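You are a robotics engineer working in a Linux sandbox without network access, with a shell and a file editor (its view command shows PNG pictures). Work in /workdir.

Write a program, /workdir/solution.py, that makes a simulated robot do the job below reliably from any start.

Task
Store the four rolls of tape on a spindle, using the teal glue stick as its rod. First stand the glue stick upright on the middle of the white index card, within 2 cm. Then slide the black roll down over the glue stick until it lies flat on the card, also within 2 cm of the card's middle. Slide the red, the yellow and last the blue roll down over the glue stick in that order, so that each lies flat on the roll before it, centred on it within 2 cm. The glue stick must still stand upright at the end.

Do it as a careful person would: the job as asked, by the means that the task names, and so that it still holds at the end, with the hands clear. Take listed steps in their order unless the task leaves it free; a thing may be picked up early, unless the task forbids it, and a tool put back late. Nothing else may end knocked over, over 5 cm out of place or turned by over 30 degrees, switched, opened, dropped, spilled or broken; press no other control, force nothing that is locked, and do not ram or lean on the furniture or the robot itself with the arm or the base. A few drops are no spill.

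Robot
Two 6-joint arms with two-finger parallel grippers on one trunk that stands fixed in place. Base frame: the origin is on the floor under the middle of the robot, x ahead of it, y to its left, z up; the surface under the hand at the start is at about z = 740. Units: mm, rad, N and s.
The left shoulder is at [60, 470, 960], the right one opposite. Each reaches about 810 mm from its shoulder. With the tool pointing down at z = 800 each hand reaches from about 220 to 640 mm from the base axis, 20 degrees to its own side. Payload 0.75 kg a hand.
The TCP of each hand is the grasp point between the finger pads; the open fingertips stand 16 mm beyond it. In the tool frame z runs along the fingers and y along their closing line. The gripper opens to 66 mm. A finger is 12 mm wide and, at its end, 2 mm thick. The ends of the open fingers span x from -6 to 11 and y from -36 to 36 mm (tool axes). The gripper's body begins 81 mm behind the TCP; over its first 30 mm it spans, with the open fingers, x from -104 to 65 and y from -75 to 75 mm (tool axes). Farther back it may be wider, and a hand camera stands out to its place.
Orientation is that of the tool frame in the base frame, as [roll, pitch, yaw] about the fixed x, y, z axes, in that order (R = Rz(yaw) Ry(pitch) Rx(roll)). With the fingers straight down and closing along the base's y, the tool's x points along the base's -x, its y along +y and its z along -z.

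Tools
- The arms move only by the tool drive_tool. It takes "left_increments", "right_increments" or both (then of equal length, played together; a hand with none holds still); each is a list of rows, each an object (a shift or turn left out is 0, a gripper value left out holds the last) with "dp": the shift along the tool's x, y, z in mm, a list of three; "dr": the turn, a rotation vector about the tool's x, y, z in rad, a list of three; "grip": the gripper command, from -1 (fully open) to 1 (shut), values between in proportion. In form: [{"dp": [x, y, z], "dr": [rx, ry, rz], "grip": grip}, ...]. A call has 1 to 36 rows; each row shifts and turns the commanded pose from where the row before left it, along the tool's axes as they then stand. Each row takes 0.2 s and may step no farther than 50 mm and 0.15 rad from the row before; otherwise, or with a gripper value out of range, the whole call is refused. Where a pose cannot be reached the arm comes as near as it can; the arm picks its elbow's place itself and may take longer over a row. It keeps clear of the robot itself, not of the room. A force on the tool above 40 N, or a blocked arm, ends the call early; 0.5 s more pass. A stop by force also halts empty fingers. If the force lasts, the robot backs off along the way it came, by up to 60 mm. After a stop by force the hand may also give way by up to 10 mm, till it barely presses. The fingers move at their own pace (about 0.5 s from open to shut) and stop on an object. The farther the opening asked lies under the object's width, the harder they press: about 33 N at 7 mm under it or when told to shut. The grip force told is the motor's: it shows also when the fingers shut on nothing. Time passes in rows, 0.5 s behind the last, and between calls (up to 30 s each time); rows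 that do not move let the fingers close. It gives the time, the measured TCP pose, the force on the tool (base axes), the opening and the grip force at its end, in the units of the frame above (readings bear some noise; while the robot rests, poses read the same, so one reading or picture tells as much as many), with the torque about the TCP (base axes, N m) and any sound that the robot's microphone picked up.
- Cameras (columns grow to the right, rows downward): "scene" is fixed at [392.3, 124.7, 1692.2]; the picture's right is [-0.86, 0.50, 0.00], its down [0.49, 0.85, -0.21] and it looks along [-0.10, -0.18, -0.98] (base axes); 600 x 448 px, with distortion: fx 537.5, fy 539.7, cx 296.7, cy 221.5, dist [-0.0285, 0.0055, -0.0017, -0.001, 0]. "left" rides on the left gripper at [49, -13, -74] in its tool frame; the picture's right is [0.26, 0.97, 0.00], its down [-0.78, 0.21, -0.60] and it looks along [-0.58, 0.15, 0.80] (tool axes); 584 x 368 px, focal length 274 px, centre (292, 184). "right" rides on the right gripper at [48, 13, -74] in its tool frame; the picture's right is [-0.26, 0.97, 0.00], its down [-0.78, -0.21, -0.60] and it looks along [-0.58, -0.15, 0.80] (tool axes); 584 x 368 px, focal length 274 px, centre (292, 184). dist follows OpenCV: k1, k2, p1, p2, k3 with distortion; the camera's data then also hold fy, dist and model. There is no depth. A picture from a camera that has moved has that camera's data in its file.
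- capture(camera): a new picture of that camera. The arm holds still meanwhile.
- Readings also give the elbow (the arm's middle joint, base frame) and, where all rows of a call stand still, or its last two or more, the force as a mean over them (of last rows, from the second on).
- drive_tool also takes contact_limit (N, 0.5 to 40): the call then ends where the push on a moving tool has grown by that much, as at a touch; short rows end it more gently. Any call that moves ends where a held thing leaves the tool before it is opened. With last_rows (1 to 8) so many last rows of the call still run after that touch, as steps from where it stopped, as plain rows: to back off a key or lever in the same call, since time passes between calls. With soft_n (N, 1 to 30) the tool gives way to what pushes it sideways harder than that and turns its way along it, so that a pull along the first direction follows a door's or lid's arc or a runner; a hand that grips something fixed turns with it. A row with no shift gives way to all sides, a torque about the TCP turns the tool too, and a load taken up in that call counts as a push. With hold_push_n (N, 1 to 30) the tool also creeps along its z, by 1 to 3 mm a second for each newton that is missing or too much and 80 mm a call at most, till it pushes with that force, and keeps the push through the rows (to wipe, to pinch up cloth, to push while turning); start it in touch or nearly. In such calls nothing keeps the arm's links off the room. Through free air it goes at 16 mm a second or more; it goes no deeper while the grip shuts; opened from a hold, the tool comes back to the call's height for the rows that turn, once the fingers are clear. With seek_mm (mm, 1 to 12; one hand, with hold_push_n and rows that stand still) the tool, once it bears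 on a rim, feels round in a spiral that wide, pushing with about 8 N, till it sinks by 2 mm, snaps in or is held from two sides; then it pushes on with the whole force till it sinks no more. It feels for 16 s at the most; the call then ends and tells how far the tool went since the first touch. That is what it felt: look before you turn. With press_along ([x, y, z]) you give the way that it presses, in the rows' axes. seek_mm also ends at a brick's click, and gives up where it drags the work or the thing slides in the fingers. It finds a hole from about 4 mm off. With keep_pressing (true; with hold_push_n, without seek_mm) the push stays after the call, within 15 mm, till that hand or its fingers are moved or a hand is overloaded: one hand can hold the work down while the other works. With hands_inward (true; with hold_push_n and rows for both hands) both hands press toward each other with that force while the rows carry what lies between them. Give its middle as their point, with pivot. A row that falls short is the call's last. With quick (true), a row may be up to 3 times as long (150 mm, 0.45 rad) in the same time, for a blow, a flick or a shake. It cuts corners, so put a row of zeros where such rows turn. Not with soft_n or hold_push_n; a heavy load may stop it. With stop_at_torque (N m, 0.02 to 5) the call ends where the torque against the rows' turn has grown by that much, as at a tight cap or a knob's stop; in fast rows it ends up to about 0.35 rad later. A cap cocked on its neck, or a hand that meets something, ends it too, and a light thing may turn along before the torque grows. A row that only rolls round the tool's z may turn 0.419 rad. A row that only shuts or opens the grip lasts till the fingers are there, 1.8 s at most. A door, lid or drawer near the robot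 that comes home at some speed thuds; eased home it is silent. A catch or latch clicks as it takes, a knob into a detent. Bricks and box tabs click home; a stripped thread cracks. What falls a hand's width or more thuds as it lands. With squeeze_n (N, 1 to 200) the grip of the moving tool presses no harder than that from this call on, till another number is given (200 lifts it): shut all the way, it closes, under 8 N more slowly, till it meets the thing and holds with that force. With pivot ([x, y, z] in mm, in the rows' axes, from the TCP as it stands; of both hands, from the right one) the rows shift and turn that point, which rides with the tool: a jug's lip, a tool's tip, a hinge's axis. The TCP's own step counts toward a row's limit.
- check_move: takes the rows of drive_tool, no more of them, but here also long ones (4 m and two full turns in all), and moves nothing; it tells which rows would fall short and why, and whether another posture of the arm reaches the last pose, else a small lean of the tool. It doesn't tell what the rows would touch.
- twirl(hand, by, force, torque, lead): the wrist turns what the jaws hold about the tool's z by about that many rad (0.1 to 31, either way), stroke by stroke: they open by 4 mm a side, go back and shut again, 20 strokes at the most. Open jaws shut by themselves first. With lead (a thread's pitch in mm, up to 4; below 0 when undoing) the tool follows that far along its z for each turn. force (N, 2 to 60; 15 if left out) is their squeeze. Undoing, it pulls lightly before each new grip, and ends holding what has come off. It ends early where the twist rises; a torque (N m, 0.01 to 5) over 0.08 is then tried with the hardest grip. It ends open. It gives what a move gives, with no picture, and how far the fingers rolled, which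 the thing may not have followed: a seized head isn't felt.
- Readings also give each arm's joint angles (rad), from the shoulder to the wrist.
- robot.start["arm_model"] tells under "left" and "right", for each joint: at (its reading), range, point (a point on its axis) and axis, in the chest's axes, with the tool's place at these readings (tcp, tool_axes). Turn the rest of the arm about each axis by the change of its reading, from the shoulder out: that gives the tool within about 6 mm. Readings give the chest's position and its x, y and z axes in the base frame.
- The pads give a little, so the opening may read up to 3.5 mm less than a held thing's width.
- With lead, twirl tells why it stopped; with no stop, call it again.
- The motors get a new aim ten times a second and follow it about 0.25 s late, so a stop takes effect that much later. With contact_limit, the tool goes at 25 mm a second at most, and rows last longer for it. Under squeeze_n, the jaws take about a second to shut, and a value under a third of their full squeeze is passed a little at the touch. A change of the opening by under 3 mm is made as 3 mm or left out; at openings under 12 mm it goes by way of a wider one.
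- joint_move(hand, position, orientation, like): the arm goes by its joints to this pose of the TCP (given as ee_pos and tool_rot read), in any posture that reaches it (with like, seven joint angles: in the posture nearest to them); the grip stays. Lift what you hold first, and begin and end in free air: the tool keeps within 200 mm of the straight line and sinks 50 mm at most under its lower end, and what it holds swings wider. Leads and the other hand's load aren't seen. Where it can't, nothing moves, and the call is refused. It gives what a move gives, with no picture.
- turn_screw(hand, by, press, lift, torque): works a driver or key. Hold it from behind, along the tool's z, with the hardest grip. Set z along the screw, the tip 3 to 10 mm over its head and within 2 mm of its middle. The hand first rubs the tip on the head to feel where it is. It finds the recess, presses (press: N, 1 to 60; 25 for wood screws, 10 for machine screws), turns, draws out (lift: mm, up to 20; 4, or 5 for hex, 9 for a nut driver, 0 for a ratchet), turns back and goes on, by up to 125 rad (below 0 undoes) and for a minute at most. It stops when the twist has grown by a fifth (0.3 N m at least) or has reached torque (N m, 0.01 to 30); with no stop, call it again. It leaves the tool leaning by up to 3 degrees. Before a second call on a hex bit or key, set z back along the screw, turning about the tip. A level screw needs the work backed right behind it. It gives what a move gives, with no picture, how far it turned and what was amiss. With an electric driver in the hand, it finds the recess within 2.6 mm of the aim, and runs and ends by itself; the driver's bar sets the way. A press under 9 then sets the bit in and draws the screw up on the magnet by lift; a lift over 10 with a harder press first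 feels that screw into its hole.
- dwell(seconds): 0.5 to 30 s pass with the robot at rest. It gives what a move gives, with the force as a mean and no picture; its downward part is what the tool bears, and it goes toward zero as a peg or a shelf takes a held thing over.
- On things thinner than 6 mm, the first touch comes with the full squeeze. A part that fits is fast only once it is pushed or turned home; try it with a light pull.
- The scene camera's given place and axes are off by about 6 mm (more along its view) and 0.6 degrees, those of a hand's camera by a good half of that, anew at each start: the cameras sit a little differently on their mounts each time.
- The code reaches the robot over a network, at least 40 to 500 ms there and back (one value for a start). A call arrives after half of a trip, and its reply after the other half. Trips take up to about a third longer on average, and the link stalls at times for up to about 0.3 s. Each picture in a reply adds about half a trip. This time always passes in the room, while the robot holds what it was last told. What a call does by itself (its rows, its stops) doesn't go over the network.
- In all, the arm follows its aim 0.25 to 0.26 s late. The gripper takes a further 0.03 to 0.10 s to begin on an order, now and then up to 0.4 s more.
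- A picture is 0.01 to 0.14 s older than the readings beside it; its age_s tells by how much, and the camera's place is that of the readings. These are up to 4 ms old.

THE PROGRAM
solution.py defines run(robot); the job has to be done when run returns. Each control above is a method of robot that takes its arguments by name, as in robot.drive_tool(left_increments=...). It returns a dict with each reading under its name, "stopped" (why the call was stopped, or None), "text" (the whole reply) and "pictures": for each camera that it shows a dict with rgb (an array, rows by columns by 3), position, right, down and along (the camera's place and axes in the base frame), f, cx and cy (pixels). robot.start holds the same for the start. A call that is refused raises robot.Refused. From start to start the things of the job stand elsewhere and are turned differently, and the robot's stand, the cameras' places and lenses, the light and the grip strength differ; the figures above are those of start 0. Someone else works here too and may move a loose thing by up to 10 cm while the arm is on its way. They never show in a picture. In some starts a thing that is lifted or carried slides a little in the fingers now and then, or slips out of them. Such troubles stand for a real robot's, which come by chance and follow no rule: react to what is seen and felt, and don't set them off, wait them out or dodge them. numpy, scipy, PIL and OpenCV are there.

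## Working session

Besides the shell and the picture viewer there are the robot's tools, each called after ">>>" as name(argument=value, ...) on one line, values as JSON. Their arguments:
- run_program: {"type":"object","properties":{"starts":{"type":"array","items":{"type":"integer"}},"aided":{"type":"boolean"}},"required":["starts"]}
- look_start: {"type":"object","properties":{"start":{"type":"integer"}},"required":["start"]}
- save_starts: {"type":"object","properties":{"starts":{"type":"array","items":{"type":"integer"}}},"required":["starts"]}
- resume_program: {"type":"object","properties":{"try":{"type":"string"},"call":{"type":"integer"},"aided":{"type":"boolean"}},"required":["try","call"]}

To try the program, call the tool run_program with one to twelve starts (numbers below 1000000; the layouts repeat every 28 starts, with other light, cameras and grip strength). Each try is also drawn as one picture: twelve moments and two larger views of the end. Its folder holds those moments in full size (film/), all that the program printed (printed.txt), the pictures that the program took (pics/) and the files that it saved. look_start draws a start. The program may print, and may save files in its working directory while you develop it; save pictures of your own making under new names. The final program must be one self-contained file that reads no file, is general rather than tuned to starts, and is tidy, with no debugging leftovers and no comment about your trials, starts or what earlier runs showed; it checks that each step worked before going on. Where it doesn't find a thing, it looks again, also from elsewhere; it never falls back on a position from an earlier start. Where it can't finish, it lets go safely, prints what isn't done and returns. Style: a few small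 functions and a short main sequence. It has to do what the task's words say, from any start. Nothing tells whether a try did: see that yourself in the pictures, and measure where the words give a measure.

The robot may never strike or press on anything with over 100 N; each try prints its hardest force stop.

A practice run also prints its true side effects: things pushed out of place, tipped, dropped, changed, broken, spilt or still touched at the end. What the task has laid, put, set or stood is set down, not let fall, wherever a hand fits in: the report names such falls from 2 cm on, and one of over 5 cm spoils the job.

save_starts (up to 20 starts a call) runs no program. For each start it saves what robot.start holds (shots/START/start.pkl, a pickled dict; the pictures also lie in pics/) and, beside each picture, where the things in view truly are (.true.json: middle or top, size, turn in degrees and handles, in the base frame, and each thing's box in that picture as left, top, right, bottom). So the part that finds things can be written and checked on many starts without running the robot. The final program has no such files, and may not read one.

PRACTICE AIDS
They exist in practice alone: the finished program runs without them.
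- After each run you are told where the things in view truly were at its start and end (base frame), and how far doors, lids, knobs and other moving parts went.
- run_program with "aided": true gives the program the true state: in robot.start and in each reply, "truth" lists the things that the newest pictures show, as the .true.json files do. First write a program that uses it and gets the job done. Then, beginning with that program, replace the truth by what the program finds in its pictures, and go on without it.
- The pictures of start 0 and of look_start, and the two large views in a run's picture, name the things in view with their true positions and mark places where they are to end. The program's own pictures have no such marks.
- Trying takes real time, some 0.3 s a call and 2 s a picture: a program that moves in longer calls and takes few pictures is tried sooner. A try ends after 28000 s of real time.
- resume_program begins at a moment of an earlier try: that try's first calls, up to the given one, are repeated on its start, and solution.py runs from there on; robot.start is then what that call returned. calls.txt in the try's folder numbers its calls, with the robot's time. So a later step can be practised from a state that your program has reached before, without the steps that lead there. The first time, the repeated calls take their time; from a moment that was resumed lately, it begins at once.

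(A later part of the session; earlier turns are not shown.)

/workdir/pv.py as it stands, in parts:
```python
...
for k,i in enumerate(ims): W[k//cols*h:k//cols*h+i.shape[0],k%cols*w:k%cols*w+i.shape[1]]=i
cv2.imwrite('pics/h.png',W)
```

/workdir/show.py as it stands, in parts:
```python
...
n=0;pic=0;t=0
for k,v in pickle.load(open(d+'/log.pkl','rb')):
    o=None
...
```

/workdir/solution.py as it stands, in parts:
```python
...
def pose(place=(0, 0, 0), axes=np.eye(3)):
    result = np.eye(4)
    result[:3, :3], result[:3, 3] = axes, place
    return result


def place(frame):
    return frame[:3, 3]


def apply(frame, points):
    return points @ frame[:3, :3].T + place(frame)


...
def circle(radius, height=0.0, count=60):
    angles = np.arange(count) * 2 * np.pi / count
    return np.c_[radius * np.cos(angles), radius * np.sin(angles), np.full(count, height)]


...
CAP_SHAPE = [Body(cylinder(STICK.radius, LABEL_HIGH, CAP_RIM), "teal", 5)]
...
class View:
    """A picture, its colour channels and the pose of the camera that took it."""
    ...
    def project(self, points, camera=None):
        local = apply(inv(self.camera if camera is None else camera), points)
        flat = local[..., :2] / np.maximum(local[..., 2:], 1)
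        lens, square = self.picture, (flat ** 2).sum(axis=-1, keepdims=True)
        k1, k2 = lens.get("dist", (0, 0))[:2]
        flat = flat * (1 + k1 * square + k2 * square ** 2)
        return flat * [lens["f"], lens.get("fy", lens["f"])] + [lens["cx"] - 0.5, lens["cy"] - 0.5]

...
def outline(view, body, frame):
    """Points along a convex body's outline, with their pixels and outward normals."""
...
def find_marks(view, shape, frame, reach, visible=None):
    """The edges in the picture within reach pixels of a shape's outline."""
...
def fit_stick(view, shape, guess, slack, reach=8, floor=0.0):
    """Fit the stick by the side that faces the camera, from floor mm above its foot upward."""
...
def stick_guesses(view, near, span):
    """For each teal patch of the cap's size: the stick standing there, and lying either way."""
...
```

>>> run_program(starts=[0,4,5,6], aided=true)

```text
start 0: the program ran to its end; ended at 953 s after 390 calls; force stops 0; side effects: none; picture: runs/008_start0/film.png
truly, at the start (base frame, mm): glue stick middle [470.0, 100.0, 781.0], turned -90.0 degrees; index card middle [310.0, 22.0, 740.0], turned -158.0 degrees; insulating tape roll middle [460.0, -107.0, 749.0], turned 8.0 degrees; insulating tape roll middle [487.0, -255.0, 749.0], turned 8.0 degrees; insulating tape roll middle [296.0, -168.0, 749.0], turned -162.0 degrees; insulating tape roll middle [412.0, 187.0, 749.0], turned -116.0 degrees; glue stick cap middle [470.0, 100.0, 820.0], turned -90.0 degrees; large gear wheel middle [595.0, 159.0, 825.0], turned -90.0 degrees; kitchen scale tare button middle [578.0, -121.0, 759.0], slid to -0.0 (shut 0.0, open 2.0); large gear wheel middle [591.0, 205.0, 825.0], turned -90.0 degrees; large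 gear wheel middle [623.0, 184.0, 825.0], turned -90.0 degrees; five-hole strut middle [596.0, 275.0, 826.0], turned 10.0 degrees; five-hole strut middle [595.0, 291.0, 826.0], turned 7.0 degrees; five-hole strut middle [594.0, 307.0, 826.0], turned 4.0 degrees; plastic bag middle [584.0, 426.0, 886.0]; kitchen scale middle [660.0, -60.0, 749.0], turned -86.0 degrees
truly, at the end (base frame, mm): glue stick middle [310.0, 23.0, 781.0], turned -150.0 degrees; index card middle [310.0, 22.0, 740.0], turned -158.0 degrees; insulating tape roll middle [463.0, -107.0, 749.0], turned -1.0 degrees; insulating tape roll middle [487.0, -255.0, 749.0], turned 8.0 degrees; insulating tape roll middle [296.0, -168.0, 749.0], turned -162.0 degrees; insulating tape roll middle [412.0, 187.0, 749.0], turned -116.0 degrees; dust cloth middle [593.0, -476.0, 741.0], its own corners [[497.0, -382.0, 741.0], [495.0, -569.0, 742.0], [682.0, -563.0, 744.0], [684.0, -376.0, 743.0]], 95% lying open; sorting tray middle [677.0, 322.0, 840.0], turned -86.0 degrees; large gear wheel middle [591.0, 205.0, 825.0], turned -90.0 degrees; parts tub middle [677.0, 322.0, 805.0], turned -86.0 degrees
truly, parts that move: kitchen scale tare button slides from 0 (shut) to 2 (open) mm: -0 at the start, -0 to -0 on the way, -0 at the end; computer power button slides from 0 (shut) to 2 (open) mm: -0 at the start, -0 to -0 on the way, -0 at the end
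setback: the black roll sits badly in the fingers
setback: the black roll sits badly in the fingers
setback: the right arm was stopped on its way
setback: the black roll sits badly in the fingers
setback: the glue stick does not stay on the card's middle
Stopped, as the glue stick does not stay on the card's middle. Not done: slide the black roll on; slide the red roll on; slide the yellow roll on; slide the blue roll on

start 4: the program ran to its end; ended at 674 s after 280 calls; force stops 0; side effects: none; picture: runs/008_start4/film.png
truly, at the start (base frame, mm): glue stick middle [470.0, 100.0, 781.0], turned -90.0 degrees; index card middle [338.0, 53.0, 740.0], turned -65.0 degrees; insulating tape roll middle [483.0, -84.0, 749.0], turned 65.0 degrees; insulating tape roll middle [551.0, -309.0, 749.0], turned 116.0 degrees; insulating tape roll middle [404.0, -176.0, 749.0], turned -76.0 degrees; insulating tape roll middle [450.0, 173.0, 749.0], turned 158.0 degrees; glue stick cap middle [470.0, 100.0, 820.0], turned -90.0 degrees; kitchen scale tare button middle [578.0, -121.0, 759.0], slid to -0.0 (shut 0.0, open 2.0); large gear wheel middle [595.0, 159.0, 825.0], turned -90.0 degrees; large gear wheel middle [591.0, 205.0, 825.0], turned -90.0 degrees; large gear wheel middle [623.0, 184.0, 825.0], turned -90.0 degrees; five-hole strut middle [596.0, 275.0, 826.0], turned 10.0 degrees; kitchen scale middle [660.0, -60.0, 749.0], turned -86.0 degrees; five-hole strut middle [595.0, 291.0, 826.0], turned 7.0 degrees; five-hole strut middle [594.0, 307.0, 826.0], turned 4.0 degrees; plastic bag middle [584.0, 426.0, 886.0]
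truly, at the end (base frame, mm): glue stick middle [338.0, 53.0, 781.0], turned -150.0 degrees; index card middle [338.0, 53.0, 740.0], turned -65.0 degrees; insulating tape roll middle [514.0, -168.0, 749.0], turned 73.0 degrees; insulating tape roll middle [551.0, -309.0, 749.0], turned 116.0 degrees; insulating tape roll middle [404.0, -176.0, 749.0], turned -76.0 degrees; insulating tape roll middle [450.0, 173.0, 749.0], turned 158.0 degrees; plastic bag middle [584.0, 426.0, 886.0]; dust cloth middle [593.0, -476.0, 741.0], its own corners [[497.0, -382.0, 741.0], [495.0, -569.0, 742.0], [682.0, -563.0, 744.0], [684.0, -376.0, 743.0]], 95% lying open; sorting tray middle [677.0, 322.0, 840.0], turned -86.0 degrees; large gear wheel middle [591.0, 205.0, 825.0], turned -90.0 degrees; parts tub middle [677.0, 322.0, 805.0], turned -86.0 degrees
truly, parts that move: kitchen scale tare button slides from 0 (shut) to 2 (open) mm: -0 at the start, -0 to -0 on the way, -0 at the end; computer power button slides from 0 (shut) to 2 (open) mm: -0 at the start, -0 to -0 on the way, -0 at the end
setback: the black roll sits badly in the fingers
setback: the right arm was stopped on its way
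setback: the glue stick is gone
setback: the black roll sits badly in the fingers
setback: the black roll sits badly in the fingers
Stopped, as the black roll sits badly in the fingers. Not done: slide the black roll on; slide the red roll on; slide the yellow roll on; slide the blue roll on

start 5: the program ran to its end; ended at 570 s after 189 calls; force stops 0; side effects: none; picture: runs/008_start5/film.png
truly, at the start (base frame, mm): glue stick middle [470.0, 150.0, 781.0], turned -90.0 degrees; index card middle [302.0, 17.0, 740.0], turned 15.0 degrees; insulating tape roll middle [484.0, -8.0, 749.0], turned -158.0 degrees; insulating tape roll middle [495.0, -158.0, 749.0], turned 86.0 degrees; insulating tape roll middle [382.0, -100.0, 749.0], turned 27.0 degrees; insulating tape roll middle [401.0, 250.0, 749.0], turned -1.0 degrees; glue stick cap middle [470.0, 150.0, 820.0], turned -90.0 degrees; large gear wheel middle [595.0, 209.0, 825.0], turned -90.0 degrees; large gear wheel middle [591.0, 255.0, 825.0], turned -90.0 degrees; large gear wheel middle [623.0, 234.0, 825.0], turned -90.0 degrees; five-hole strut middle [596.0, 325.0, 826.0], turned 10.0 degrees; five-hole strut middle [595.0, 341.0, 826.0], turned 7.0 degrees; five-hole strut middle [594.0, 357.0, 826.0], turned 4.0 degrees; three-hole strut middle [670.0, 336.0, 826.0], turned 103.0 degrees; kitchen scale tare button middle [578.0, -71.0, 759.0], slid to -0.0 (shut 0.0, open 2.0); four-hole strut middle [716.0, 205.0, 826.0], turned 2.0 degrees
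truly, at the end (base frame, mm): glue stick middle [302.0, 18.0, 781.0], turned -165.0 degrees; index card middle [302.0, 17.0, 740.0], turned 15.0 degrees; insulating tape roll middle [484.0, -8.0, 749.0], turned -158.0 degrees; insulating tape roll middle [495.0, -158.0, 749.0], turned 86.0 degrees; insulating tape roll middle [382.0, -100.0, 749.0], turned 27.0 degrees; insulating tape roll middle [401.0, 250.0, 749.0], turned -1.0 degrees; plastic bag middle [584.0, 476.0, 886.0]; large gear wheel middle [572.0, 515.0, 825.0], turned -90.0 degrees; five-hole strut middle [594.0, 357.0, 826.0], turned 4.0 degrees; five-hole strut middle [595.0, 341.0, 826.0], turned 7.0 degrees; five-hole strut middle [596.0, 325.0, 826.0], turned 10.0 degrees; dust cloth middle [593.0, -426.0, 741.0], its own corners [[497.0, -332.0, 741.0], [496.0, -519.0, 742.0], [682.0, -513.0, 744.0], [684.0, -326.0, 743.0]], 95% lying open; small model wheel middle [675.0, 497.0, 831.0], turned -90.0 degrees; large gear wheel middle [591.0, 255.0, 825.0], turned -90.0 degrees; sorting tray middle [677.0, 372.0, 840.0], turned -86.0 degrees; square axle middle [676.0, 349.0, 828.0], turned 121.0 degrees
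truly, parts that move: kitchen scale tare button slides from 0 (shut) to 2 (open) mm: -0 at the start, -0 to -0 on the way, -0 at the end; computer power button slides from 0 (shut) to 2 (open) mm: -0 at the start, -0 to -0 on the way, -0 at the end
setback: the black roll is no longer where it was
setback: the glue stick is no longer where it was
setback: the glue stick is no longer where it was
setback: the black roll is no longer where it was
setback: the glue stick is no longer where it was
Stopped, as the glue stick is no longer where it was. Not done: slide the black roll on; slide the red roll on; slide the yellow roll on; slide the blue roll on

start 6: the program ran to its end; ended at 691 s after 280 calls; force stops 0; side effects: none; picture: runs/008_start6/film.png
truly, at the start (base frame, mm): glue stick middle [420.0, 150.0, 781.0], turned -90.0 degrees; index card middle [322.0, 97.0, 740.0], turned 20.0 degrees; insulating tape roll middle [363.0, -50.0, 749.0], turned -24.0 degrees; insulating tape roll middle [533.0, -205.0, 749.0], turned 153.0 degrees; insulating tape roll middle [239.0, -149.0, 749.0], turned 38.0 degrees; insulating tape roll middle [347.0, 212.0, 749.0], turned -156.0 degrees; glue stick cap middle [420.0, 150.0, 820.0], turned -90.0 degrees; kitchen scale tare button middle [528.0, -71.0, 759.0], slid to -0.0 (shut 0.0, open 2.0); large gear wheel middle [545.0, 209.0, 825.0], turned -90.0 degrees; large gear wheel middle [541.0, 255.0, 825.0], turned -90.0 degrees; kitchen scale middle [610.0, -10.0, 749.0], turned -86.0 degrees; large gear wheel middle [573.0, 234.0, 825.0], turned -90.0 degrees; five-hole strut middle [546.0, 325.0, 826.0], turned 10.0 degrees; five-hole strut middle [545.0, 341.0, 826.0],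 turned 7.0 degrees; five-hole strut middle [544.0, 357.0, 826.0], turned 4.0 degrees; dust cloth middle [543.0, -426.0, 741.0], its own corners [[447.0, -332.0, 741.0], [446.0, -519.0, 742.0], [632.0, -513.0, 744.0], [634.0, -326.0, 743.0]], 95% lying open
truly, at the end (base frame, mm): glue stick middle [323.0, 98.0, 781.0], turned -150.0 degrees; index card middle [322.0, 97.0, 740.0], turned 20.0 degrees; insulating tape roll middle [366.0, -53.0, 749.0], turned -23.0 degrees; insulating tape roll middle [533.0, -205.0, 749.0], turned 153.0 degrees; insulating tape roll middle [239.0, -149.0, 749.0], turned 38.0 degrees; insulating tape roll middle [347.0, 212.0, 749.0], turned -156.0 degrees; computer power button middle [649.0, -450.0, 970.0], slid to -0.0 (shut 0.0, open 2.0); dust cloth middle [543.0, -426.0, 741.0], its own corners [[447.0, -332.0, 741.0], [446.0, -519.0, 742.0], [632.0, -513.0, 744.0], [634.0, -326.0, 743.0]], 95% lying open; sorting tray middle [627.0, 372.0, 840.0], turned -86.0 degrees; parts tub middle [627.0, 372.0, 805.0], turned -86.0 degrees; large gear wheel middle [545.0, 209.0, 825.0], turned -90.0 degrees; glue stick cap middle [323.0, 98.0, 820.0], turned -150.0 degrees
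truly, parts that move: kitchen scale tare button slides from 0 (shut) to 2 (open) mm: -0 at the start, -0 to -0 on the way, -0 at the end; computer power button slides from 0 (shut) to 2 (open) mm: -0 at the start, -0 to -0 on the way, -0 at the end
setback: the black roll does not line up with the glue stick
setback: the black roll does not line up with the glue stick
setback: the black roll does not line up with the glue stick
setback: the black roll is no longer where it was
setback: the black roll does not line up with the glue stick
Stopped, as the black roll does not line up with the glue stick. Not done: slide the black roll on; slide the red roll on; slide the yellow roll on; slide the blue roll on
```

```bash
cd /workdir; for s in 0 5; do echo == $s; python3 show.py 008_start$s truth,look,move,scene,fingers,check 40 200| grep -vE "c (red|yellow|blue)" | cut -c1-190 | sed 's/array//g; s/np.float64//g' | head -62; done
```

```text
== 0
43 calib #13 side left n 6 offs [-0.8 -0.1 -0.1 3.4 -1.2 -0.2] rest [-0. -0.8 -2.1 -0.6 -0.4 -0.3] mount [ 45.9 -13.8 -74.6] err [0.1 0.3 0.5]
45 tub #14 n 214 lo [542. 118.]
46 stick #15 o [(([470.4, 95.6, 739.3]), 0, (1.0))]
46 card #15 at [312.6 16.6 740. ] score 0.98680579662323 share 1.0
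46 roll #15 c black at [ 463. -108. 740.] axis [0. 0.] score 0.97 share 1.0
48 plan #15 thing glue stick side left cost 1.02 tilt 0.0 checks 2 clear 21.17 q0 [ 0.7 0.9 1. -0.1 1.3 0.7] q1 [ 1.1 0.8 1.3 -0.1 1.1 0. ]
51 stick #16 o [(([473.1, 94.5, 741.1]), 0, (1.0))]
53 stick #17 o [(([473.5, 94.4, 740.7]), 0, (1.0))]
56 stick #18 o [(([473.5, 94.1, 740.2]), 0, (1.0))]
58 stick #19 o [(([474. , 94. , 739.6]), 0, (0.99))]
59 grip [475.2 93.8 805. ] F 0.7 w 23.7 t 159.8
60 heldstick #20 share 0.72
60 held #20 at [ 1.6 0.2 65.9] axis [-0.4 0.2]
62 heldstick #21 share 0.73
62 held #21 at [ 1.3 0.1 68.5] axis [-0.1 0.3]
64 heldstick #22 share 0.61
64 held #22 at [ 1.3 0. 67.8] axis [0.2 0.2]
66 heldstick #23 share 0.63
66 held #23 at [ 1.4 0. 67.7] axis [0.2 0.1]
69 heldstick #24 share 0.59
69 held #24 at [ 1.4 0. 67.8] axis [0.1 0.1]
71 grip [315.2 14.5 808. ] F 1.0 w 65.8 t 181.5
74 stick #25 o [(([313.8, 17.5, 739.6]), 0, (0.65)), (([305.1, 7.7, 739.5]), 8, (0.7))]
74 card #25 at [312.6 16.6 740. ] score 0.9855114221572876 share 1.0
74 roll #25 c black at [ 463. -108. 740.] axis [0. 0.] score 0.97 share 1.0
76 plan #25 thing glue stick side left cost 0.58 tilt 0.0 checks 2 clear 97.44 q0 [ 1. 0.7 1.3 0.1 1.1 -0.1] q1 [ 1.1 0.8 1.3 -0.1 1.1 0. ]
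78 stick #26 o [(([313.2, 16.6, 741. ]), 0, (0.93))]
80 stick #27 o [(([313.2, 16.7, 741.3]), 0, (0.9))]
82 stick #28 o [(([313. , 16.5, 741.5]), 0, (0.89))]
84 stick #29 o [(([313.3, 16.3, 740.9]), 0, (0.92))]
85 grip [315.7 13.4 807.6] F 1.3 w 23.7 t 225.4
86 heldstick #30 share 0.6
86 held #30 at [ 4.1 -0.3 66.7] axis [-0.2 0.4]
88 heldstick #31 share 0.58
88 held #31 at [ 4.1 -0.4 66.7] axis [-0.2 0.5]
89 heldstick #32 share 0.58
89 held #32 at [ 4.1 -0.4 66.7] axis [-0.2 0.5]
92 heldstick #33 share 0.61
92 held #33 at [ 4.1 -0.3 66.7] axis [-0.2 0.4]
94 heldstick #34 share 0.61
94 held #34 at [ 4.1 -0.3 66.7] axis [-0.2 0.4]
96 grip [314.7 11.3 807.6] F 0.0 w 66.0 t 242.2
99 stick #35 o [(([312.9, 17.1, 739.6]), 0, (0.62))]
99 card #35 at [312.6 16.6 740. ] score 0.9855940341949463 share 1.0
99 roll #35 c black at [ 462. -109. 740.] axis [0. 0.] score 0.97 share 1.0
100 stick #36 o [(([312.8, 17. , 739.6]), 0, (0.62))]
100 card #36 at [312.6 16.6 740. ] score 0.9857836961746216 share 1.0
100 roll #36 c black at [ 462. -109. 740.] axis [0. 0.] score 0.97 share 1.0
101 stick #37 o [(([312.9, 17.1, 739.6]), 0, (0.61)), (([304.6, 6.8, 739.6]), 8, (0.81))]
101 card #37 at [312.6 16.6 740. ] score 0.9856659173965454 share 1.0
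101 roll #37 c black at [ 463. -108. 740.] axis [0. 0.] score 0.97 share 1.0
103 plan #37 thing black roll side right cost 0.58 tilt 0.0 checks 2 clear 55.5 q0 [ 0.7 0.9 1.1 0. 1.1 -0. ] q1 [1.1 0.9 1.1 0. 1.1 0.1]
105 roll #38 c black at [ 463.2 -112.9 737.5] axis [0.5 0.1] score 0.95 share 1.0
107 roll #39 c black at [ 463.5 -112.4 737.3] axis [ 0.4 -0.2] score 0.95 share 1.0
110 roll #40 c black at [ 463.5 -112.5 737.1] axis [ 0.4 -0. ] score 0.91 share 1.0
112 roll #41 c black at [ 463.5 -112.2 736.8] axis [ 0.3 -0.2] score 0.89 share 1.0
113 grip [ 465.4 -110.8 758. ] F 2.6 w 61.5 t 285.5
114 roll #42 c black at [ 463.9 -112.3 736.8] axis [ 0.3 -0.2] score 0.88 share 1.0
114 held #42 at [ 2. -0.1 21.2] axis [ 0.3 -0.1]
117 roll #43 c black at [ 463.4 -114.2 865.9] axis [1. 0.6] score 0.8 share 1.0
117 held #43 at [ 2. -0. 21.1] axis [ 0.4 -0.1]
119 roll #44 c black at [375.3 -33.4 878.1] axis [-0. 0.3] score 0.81 share 1.0
== 5
43 calib #13 side left n 6 offs [ 0.3 0.8 -0.1 -1.1 -0.1 1.9] rest [-3.1 6. 3.2 -0. -0.7 0.3] mount [ 49.6 -14.2 -74.5] err [0.1 0.3 0.6]
45 tub #14 n 327 lo [538. 179.]
46 roll #15 c black at [481. -1. 740.] axis [0. 0.] score 0.99 share 1.0
46 stick #15 o [(([468.1, 160.1, 739.3]), 0, (1.0))]
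46 card #15 at [298. 25.1 740. ] score 0.9516229629516602 share 1.0
48 plan #15 thing glue stick side left cost 1.03 tilt 0.0 checks 2 clear 21.33 q0 [0.6 0.8 1.3 0. 1.1 0.9] q1 [ 1.1 0.7 1.3 0. 1.1 -0. ]
50 stick #16 o [(([467.2, 158.1, 738.6]), 0, (1.0))]
52 stick #17 o [(([467.1, 158.5, 738.1]), 0, (1.0))]
55 stick #18 o [(([467.1, 158.4, 738.1]), 0, (1.0))]
57 stick #19 o [(([467.2, 158.5, 738. ]), 0, (0.99))]
58 grip [469.6 158.4 804.8] F 2.4 w 23.4 t 166.8
59 heldstick #20 share 0.68
59 held #20 at [ 3.6 0.5 67. ] axis [-1.1 -0. ]
61 heldstick #21 share 0.66
61 held #21 at [ 3.6 0.6 67. ] axis [-1.1 -0.1]
63 heldstick #22 share 0.46
63 held #22 at [ 3.2 0.5 67. ] axis [-0.8 -0.1]
65 heldstick #23 share 0.49
65 held #23 at [ 3.2 0.7 67. ] axis [-0.8 -0.2]
69 heldstick #24 share 0.39
69 held #24 at [ 3.3 0.5 67.4] axis [-1. -0.]
71 grip [299.4 22.8 806.5] F 0.6 w 66.0 t 193.7
74 roll #25 c black at [481. -1. 740.] axis [0. 0.] score 0.99 share 1.0
74 stick #25 o [(([298.7, 26. , 739.8]), 0, (0.53))]
74 card #25 at [298. 25. 740.] score 0.9482225179672241 share 1.0
76 stick #26 o []
78 stick #27 o []
81 stick #28 o [(([295.7, 30.6, 735.1]), 0, (0.99))]
84 roll #29 c black at [481. -1. 740.] axis [0. 0.] score 0.99 share 1.0
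84 stick #29 o [(([298.7, 26.1, 739.8]), 0, (0.54))]
84 card #29 at [298. 25. 740.] score 0.9484632015228271 share 1.0
86 stick #30 o []
88 stick #31 o []
91 stick #32 o [(([296.2, 30.5, 735.6]), 0, (0.99))]
94 roll #33 c black at [481. -1. 740.] axis [0. 0.] score 0.99 share 1.0
94 stick #33 o [(([298.8, 26.2, 739.8]), 0, (0.54)), (([300.9, 38.5, 739.8]), 8, (0.6))]
94 card #33 at [298. 25. 740.] score 0.9478774666786194 share 1.0
96 plan #33 thing black roll side left cost 2.16 tilt 17.19 checks 2 clear 54.39 q0 [ 0.8 1.1 0.8 -0. 1. 0. ] q1 [ 1.1 0.6 1.7 0. 0.5 -0. ]
99 roll #34 c black at [572.7 -72.7 735.6] axis [-7.8 -0.6] score 0.28 share 0.31
99 setback #34 text the black roll is no longer where it was
100 grip [ 328.6 -487.8 1010.3] F -0.5 w 66.0 t 312.9
101 grip [480.2 -3.4 886.8] F -0.2 w 66.0 t 314.1
104 roll #35 c black at [481. -1. 740.] axis [0. 0.] score 0.99 share 1.0
104 stick #35 o [(([298.7, 26.1, 739.8]), 0, (0.53)), (([275.8, 34.1, 739.6]), 14, (0.69))]
104 card #35 at [298. 25. 740.] score 0.9477648138999939 share 1.0
106 plan #35 thing glue stick side left cost 0.57 tilt 0.0 checks 2 clear 84.81 q0 [ 1. 0.9 1.1 0.2 1.4 -0.1] q1 [ 1.1 0.7 1.3 0. 1.1 -0. ]
109 stick #36 o [(([299.7, 24.5, 735.9]), 0, (0.76)), (([310. , 14.9, 737.3]), 9, (0.73))]
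111 stick #37 o [(([299.3, 24.5, 737.9]), 0, (0.78))]
113 stick #38 o []
113 setback #38 text the glue stick is no longer where it was
114 grip [ 328.4 -488. 1010.7] F -0.1 w 66.0 t 348.6
115 grip [299.9 21.4 882.2] F -0.8 w 66.0 t 349.8
117 roll #39 c black at [481. -1. 740.] axis [0. 0.] score 0.99 share 1.0
117 stick #39 o [(([298.8, 26.1, 739.8]), 0, (0.54)), (([301.2, 39.9, 739.8]), 9, (0.61))]
117 card #39 at [298. 25. 740.] score 0.9483116269111633 share 1.0
119 plan #39 thing glue stick side left cost 0.55 tilt 0.0 checks 2 clear 91.17 q0 [ 1.1 0.8 1.2 -0.1 1.3 0.1] q1 [ 1.1 0.7 1.3 0. 1.1 -0. ]
122 stick #40 o [(([299.6, 24.7, 737.1]), 0, (0.76))]
124 stick #41 o []
124 setback #41 text the glue stick is no longer where it was
125 grip [ 328.3 -488.1 1010.8] F -0.2 w 66.0 t 379.0
126 grip [299.7 21.1 878.5] F -1.6 w 66.0 t 380.2
129 roll #42 c black at [481. -1. 740.] axis [0. 0.] score 0.99 share 1.0
```

```bash
cd /workdir && cat > mv.py <<'E'
import pickle,sys,cv2,numpy as np,glob
cols,sc=int(sys.argv[1]),float(sys.argv[2]); ims=[]
for a in sys.argv[3:]:
    if 'start' in a:
        d=glob.glob('runs/*'+a)[0]; name=a; P=[v['picture']['rgb'] for k,v in pickle.load(open(d+'/log.pkl','rb')) if k in('look','scene')]; continue
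    for i in (range(*map(int,a.split(':'))) if ':' in a else [int(a)]):
        if i>=len(P): break
        im=cv2.resize(np.ascontiguousarray(P[i][...,::-1]),None,fx=sc*368/P[i].shape[0],fy=sc*368/P[i].shape[0],interpolation=cv2.INTER_AREA if sc<1 else cv2.INTER_CUBIC)
        cv2.putText(im,name.replace('start','')+' #'+str(i%len(P)),(3,14),0,.5,(0,255,0),1); ims.append(im)
h=max(i.shape[0] for i in ims); w=max(i.shape[1] for i in ims)
W=np.zeros((h*-(-len(ims)//cols),w*cols,3),np.uint8)
for k,i in enumerate(ims): W[k//cols*h:k//cols*h+i.shape[0],k%cols*w:k%cols*w+i.shape[1]]=i
cv2.imwrite('pics/h.png',W)
E
for s in 0 4 6; do echo == $s; python3 show.py 008_start$s truth,look,scene,fingers,check | grep -B3 setback | cut -c1-250 | sed 's/array//g; s/np.float64//g' ; done
```

```text
== 0
132 held #50 at [ 1.7 -0.2 21.3] axis [0.8 0.2]
133 move r [314.5 18.8 769.2] err [-1. -0.5 -0.9] F 0.8 w 61.5 t 321.7
134 roll #51 c black at [315.3 -0.2 747.7] axis [-6.8 3.9] score 0.44 share 0.14
134 setback #51 text the black roll sits badly in the fingers
--
180 held #66 at [ 1.2 -0. 21. ] axis [ 0.8 -0. ]
181 move r [313.4 17.1 769.5] err [-0.4 -0. -1.6] F 0.8 w 60.2 t 434.8
182 roll #67 c black at [314. -0.7 749.9] axis [-6.1 4. ] score 0.45 share 0.17
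182 setback #67 text the black roll sits badly in the fingers
--
207 held #74 at [ 3. -0.1 23.2] axis [-0.2 0. ]
209 call ['stopped in row 12 (right hand): the held thing left the tool; the commanded pose is now the measured one']
209 move r [ 466.9 -110.5 829.3] err [ 0.1 1.1 71.1] F 1.2 w 0.0 t 511.9
209 setback #74 text the right arm was stopped on its way
--
297 held #109 at [ 1.3 -0.2 20.5] axis [0.9 0.1]
298 move r [313.9 16.8 766.2] err [0.1 0.8 1.3] F -0.1 w 60.0 t 715.6
299 roll #110 c black at [285. 39.3 746.8] axis [ 2.3 -0.5] score 0.44 share 0.05
299 setback #110 text the black roll sits badly in the fingers
--
384 move l [313.4 15.1 807.9] err [-0.1 -0.1 -2.9] F 2.4 w 23.7 t 935.6
385 grip [313.4 14.3 807.9] F 1.2 w 65.7 t 936.9
386 move l [313.1 15.3 889.6] err [ 0.3 -1.1 0.4] F -2.6 w 65.7 t 942.5
386 setback #140 text the glue stick does not stay on the card's middle
== 4
119 held #42 at [ 4.9 -0.2 22.7] axis [-5.3 0.1]
120 move r [337.2 49.3 769.1] err [-0.2 0.9 1. ] F 0.0 w 61.7 t 276.4
121 roll #43 c black at [320.8 68.5 746.7] axis [-9.1 4. ] score 0.43 share 0.11
121 setback #43 text the black roll sits badly in the fingers
--
146 held #50 at [ 3.3 -0.1 23.2] axis [-5.7 -0.2]
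148 call ['stopped in row 11 (right hand): the held thing left the tool; the commanded pose is now the measured one']
148 move r [ 511. -173. 818.4] err [ 1.9 1.5 83. ] F 0.7 w 0.0 t 351.9
148 setback #50 text the right arm was stopped on its way
--
172 roll #59 c black at [402.8 6.4 874.9] axis [0. 1.2] score 0.65 share 1.0
172 held #59 at [ 3.5 -0.1 23.3] axis [-6.1 -0.2]
172 stick #59 o []
172 setback #59 text the glue stick is gone
--
217 held #74 at [ 2.8 -0.1 22.7] axis [-4.6 -0. ]
218 move r [336.4 48. 768.1] err [-0.2 0.7 1.7] F -0.6 w 59.8 t 511.4
219 roll #75 c black at [325.1 74.2 739.5] axis [-3.2 -0.6] score 0.46 share 0.11
219 setback #75 text the black roll sits badly in the fingers
--
268 move r [337.1 49.6 769.7] err [-1. -0.9 -1.8] F 1.2 w 59.8 t 630.2
269 move r [336.9 48.9 767.9] err [-0.8 -0.2 -0. ] F -0.7 w 59.8 t 632.1
270 roll #91 c black at [316.9 70.1 749.2] axis [-3. -2.] score 0.44 share 0.08
270 setback #91 text the black roll sits badly in the fingers
== 6
138 roll #50 c black at [327.8 88.2 844.1] axis [0.1 0.3] score 0.85 share 1.0
138 held #50 at [ 6.7 -0. 25.2] axis [-11.5 0. ]
138 cap #50 at [326.5 87.5 737.8] share 0.54 n 13
138 setback #50 text the black roll does not line up with the glue stick
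--
178 roll #65 c black at [328.6 88.7 844.5] axis [ 0.2 -0.2] score 0.84 share 1.0
178 held #65 at [ 4.4 -0. 19.3] axis [-11.7 0. ]
178 cap #65 at [328.5 88.9 737.5] share 0.0 n 11
178 setback #65 text the black roll does not line up with the glue stick
--
221 roll #80 c black at [329. 88.1 844.5] axis [-0.1 0.2] score 0.84 share 1.0
221 held #80 at [ 5.3 -0. 22.3] axis [-11.6 0.2]
221 cap #80 at [328.8 88.4 737.3] share 0.0 n 12
221 setback #80 text the black roll does not line up with the glue stick
--
235 move l [370.9 -54.6 884.2] err [-0.6 -3.8 -1.4] F -2.9 w 65.9 t 580.9
236 move l [371.9 -59.4 883.2] err [-1.7 1. -0.4] F -2.2 w 65.9 t 582.6
237 roll #83 c black at [368.6 -60.6 737.2] axis [ 0.8 -0.5] score 0.48 share 1.0
237 setback #83 text the black roll is no longer where it was
--
270 roll #98 c black at [328.6 88.9 845.4] axis [-0.1 0.2] score 0.83 share 1.0
270 held #98 at [ 6.1 -0. 22. ] axis [-11.7 0.1]
270 cap #98 at [328.7 88.7 737.6] share 0.0 n 12
270 setback #98 text the black roll does not line up with the glue stick
```

```bash
cd /workdir && python3 mv.py 3 .8 008_start0 51 25 008_start5 34 38 24 008_start4 59 008_start6 65 83 62
```

```text
(no output)
```

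View /workdir/pics/h.png

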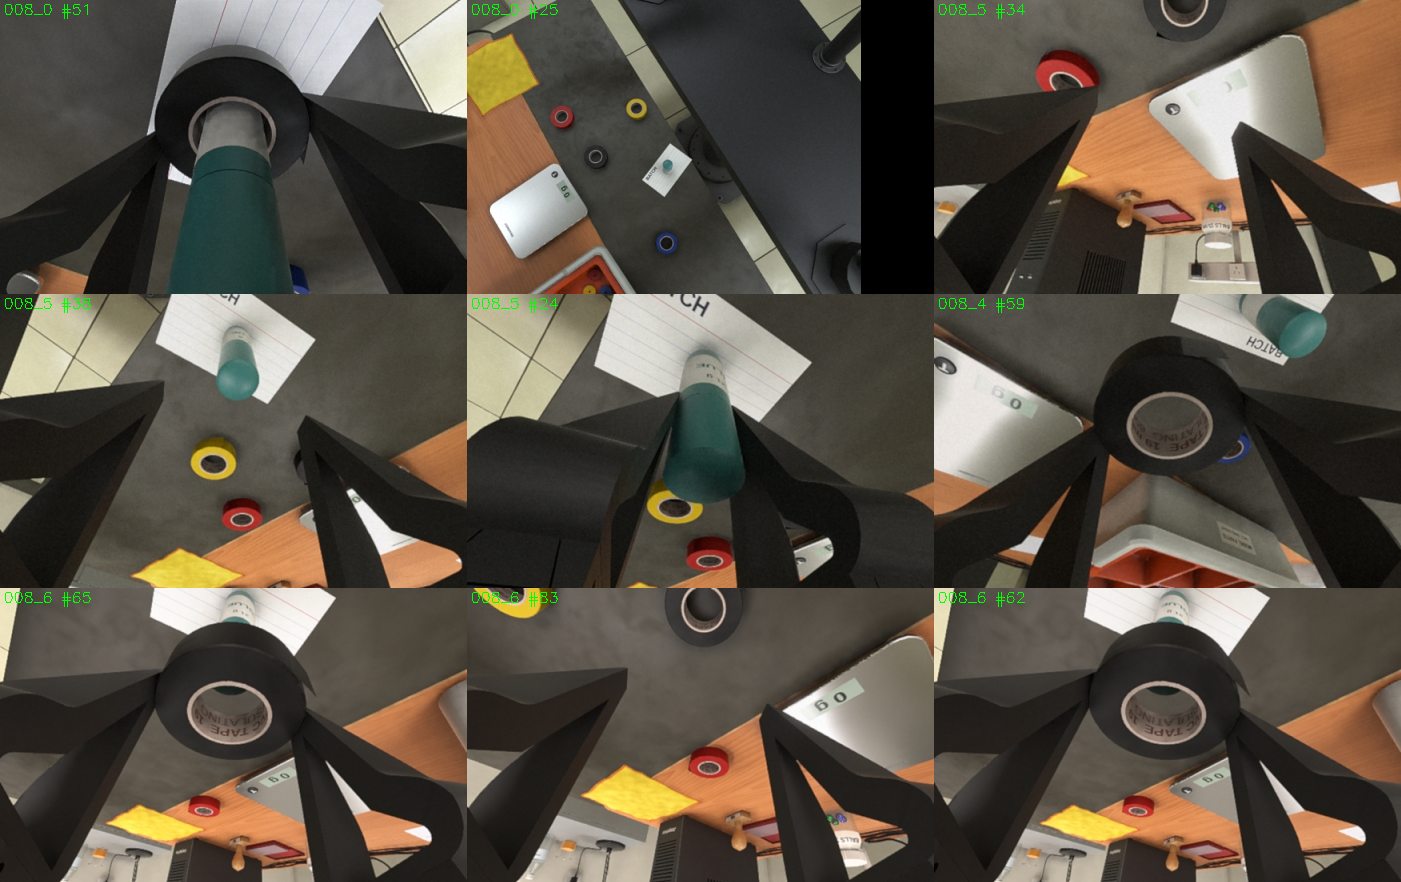

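```bash
cd /workdir && cat > lg.py <<'E'
import pickle,glob,functools
from solution import *
np.set_printoptions(precision=1,suppress=True,linewidth=200)
@functools.cache
def load(r): return pickle.load(open(glob.glob(f'runs/*{r}')[0]+'/log.pkl','rb'))
def pic(r,i): return [v for k,v in load(r) if k in('look','scene')][i]
def vw(r,i):
    v=pic(r,i); return View(v['picture'],v['tool']@v['mount'] if 'tool' in v else None)
def crop(view,c,h,sc,im=None):
    im=view.picture['rgb'][...,::-1] if im is None else cv2.cvtColor(np.clip(im,0,255).astype(np.uint8),cv2.COLOR_GRAY2BGR)
    M=np.array([[sc,0,(h-c[0])*sc],[0,sc,(h-c[1])*sc]],float)
    return cv2.warpAffine(np.ascontiguousarray(im),M,(int(2*h*sc),int(2*h*sc)),flags=cv2.INTER_NEAREST),M
def dots(im,M,px,col):
    for p in px: cv2.circle(im,tuple(np.round(M@[*p,1]).astype(int)),1,col,-1)
E
cat > t5.py <<'E'
from lg import *
rows=[]
for r,i,at,h in (('008_start0',25,(313,17,739.6),20),('008_start5',25,(298.7,26,739.8),20),('008_start5',38,(299.3,24.5,738),60),('008_start4',59,(337,49,738),60)):
    v=vw(r,i); s,sh=fit_stick(v,CAP_SHAPE,pose(at),[8,8,1,0,0,0],12); c=v.project(apply(s,70*Z))
    print(place(s),sh,[place(g) for g,_ in stick_guesses(v,s,(100,100))])
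    a,M=crop(v,c,h,150/h); m=find_marks(v,CAP_SHAPE,s,2); dots(a,M,m.pixels,(0,0,255)); dots(a,M,outline(v,CAP_SHAPE[0].corners,s)[1],(0,255,255))
    rows.append(np.vstack([a,crop(v,c,h,150/h,v.channels['teal']*3)[0],crop(v,c,h,150/h,v.channels['tealness']*500)[0]]))
cv2.imwrite('pics/h.png',np.hstack(rows))
E
python3 t5.py; for s in 0 4 6; do echo == $s; python3 show.py 008_start$s truth,look,scene,fingers,check,move,roll,held,heldstick,card,grip,plan| grep -B1 " cap " | cut -c1-120 | sed 's/array//g; s/np.float64//g' | head -14; done
```

```text
[313.7  17.5 739.2] 0.6527777777777778 [array([311.8,  14.4, 740. ])]
[298.7  26.  739.6] 0.5277777777777778 [array([291.5,  27.9, 740. ])]
[299.3  24.5 738.5] 0.8055555555555556 [array([304.4,  19.8, 740. ])]
[335.1  49.  737. ] 0.8472222222222222 [array([331.3,  57.3, 740. ])]
== 0
119 stick #44 o [(([313.1, 16.2, 739.6]), 0, (0.88))]
121 cap #45 at [312.9 16.4 739.6] share 0.92 n 11
125 cap #46 at [312.6 16.4 739.6] share 0.68 n 22
--
164 stick #60 o [(([312.8, 16.1, 740.7]), 0, (0.88))]
166 cap #61 at [312.4 16. 740.7] share 0.92 n 11
170 cap #62 at [312.3 15.8 740.7] share 0.67 n 21
--
285 stick #103 o [(([313.4, 15.7, 739.6]), 0, (0.9))]
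287 cap #104 at [313.1 15.8 739.6] share 0.92 n 11
289 cap #105 at [313.3 16.1 739.6] share 0.82 n 22
== 4
103 stick #35 o [(([335. , 49.3, 737.8]), 0, (0.81))]
106 cap #36 at [335. 49.3 737.8] share 0.0 n 0
110 cap #37 at [335.5 47.9 737.8] share 0.6 n 15
112 cap #38 at [335.7 47.7 737.8] share 0.89 n 18
--
202 stick #68 o [(([335. , 49.2, 737.6]), 0, (0.86))]
204 cap #69 at [335. 49.2 737.6] share 0.08 n 3
209 cap #70 at [335.8 47.8 737.6] share 0.82 n 17
--
253 stick #84 o [(([335.4, 49.4, 737.9]), 0, (0.92))]
255 cap #85 at [335.4 49.4 737.9] share 0.0 n 0
260 cap #86 at [335.9 48. 737.9] share 1.0 n 16
== 6
123 stick #44 o [(([328.2, 88.6, 737.8]), 0, (1.0))]
125 cap #45 at [328.2 88.6 737.8] share 0.0 n 0
133 cap #46 at [328.2 88.6 737.8] share 0.07 n 15
135 cap #47 at [328.2 88.6 737.8] share 0.0 n 14
136 cap #48 at [328.3 88.4 737.8] share 0.07 n 14
137 cap #49 at [328.3 88.5 737.8] share 0.07 n 14
138 cap #50 at [326.5 87.5 737.8] share 0.54 n 13
--
168 stick #59 o [(([328.5, 88.9, 737.5]), 0, (1.0))]
171 cap #60 at [328.5 88.9 737.5] share 0.0 n 0
174 cap #61 at [328.5 88.9 737.5] share 0.0 n 11
175 cap #62 at [328.5 88.9 737.5] share 0.0 n 11
176 cap #63 at [328.5 88.9 737.5] share 0.0 n 11
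177 cap #64 at [328.5 88.9 737.5] share 0.0 n 11
```

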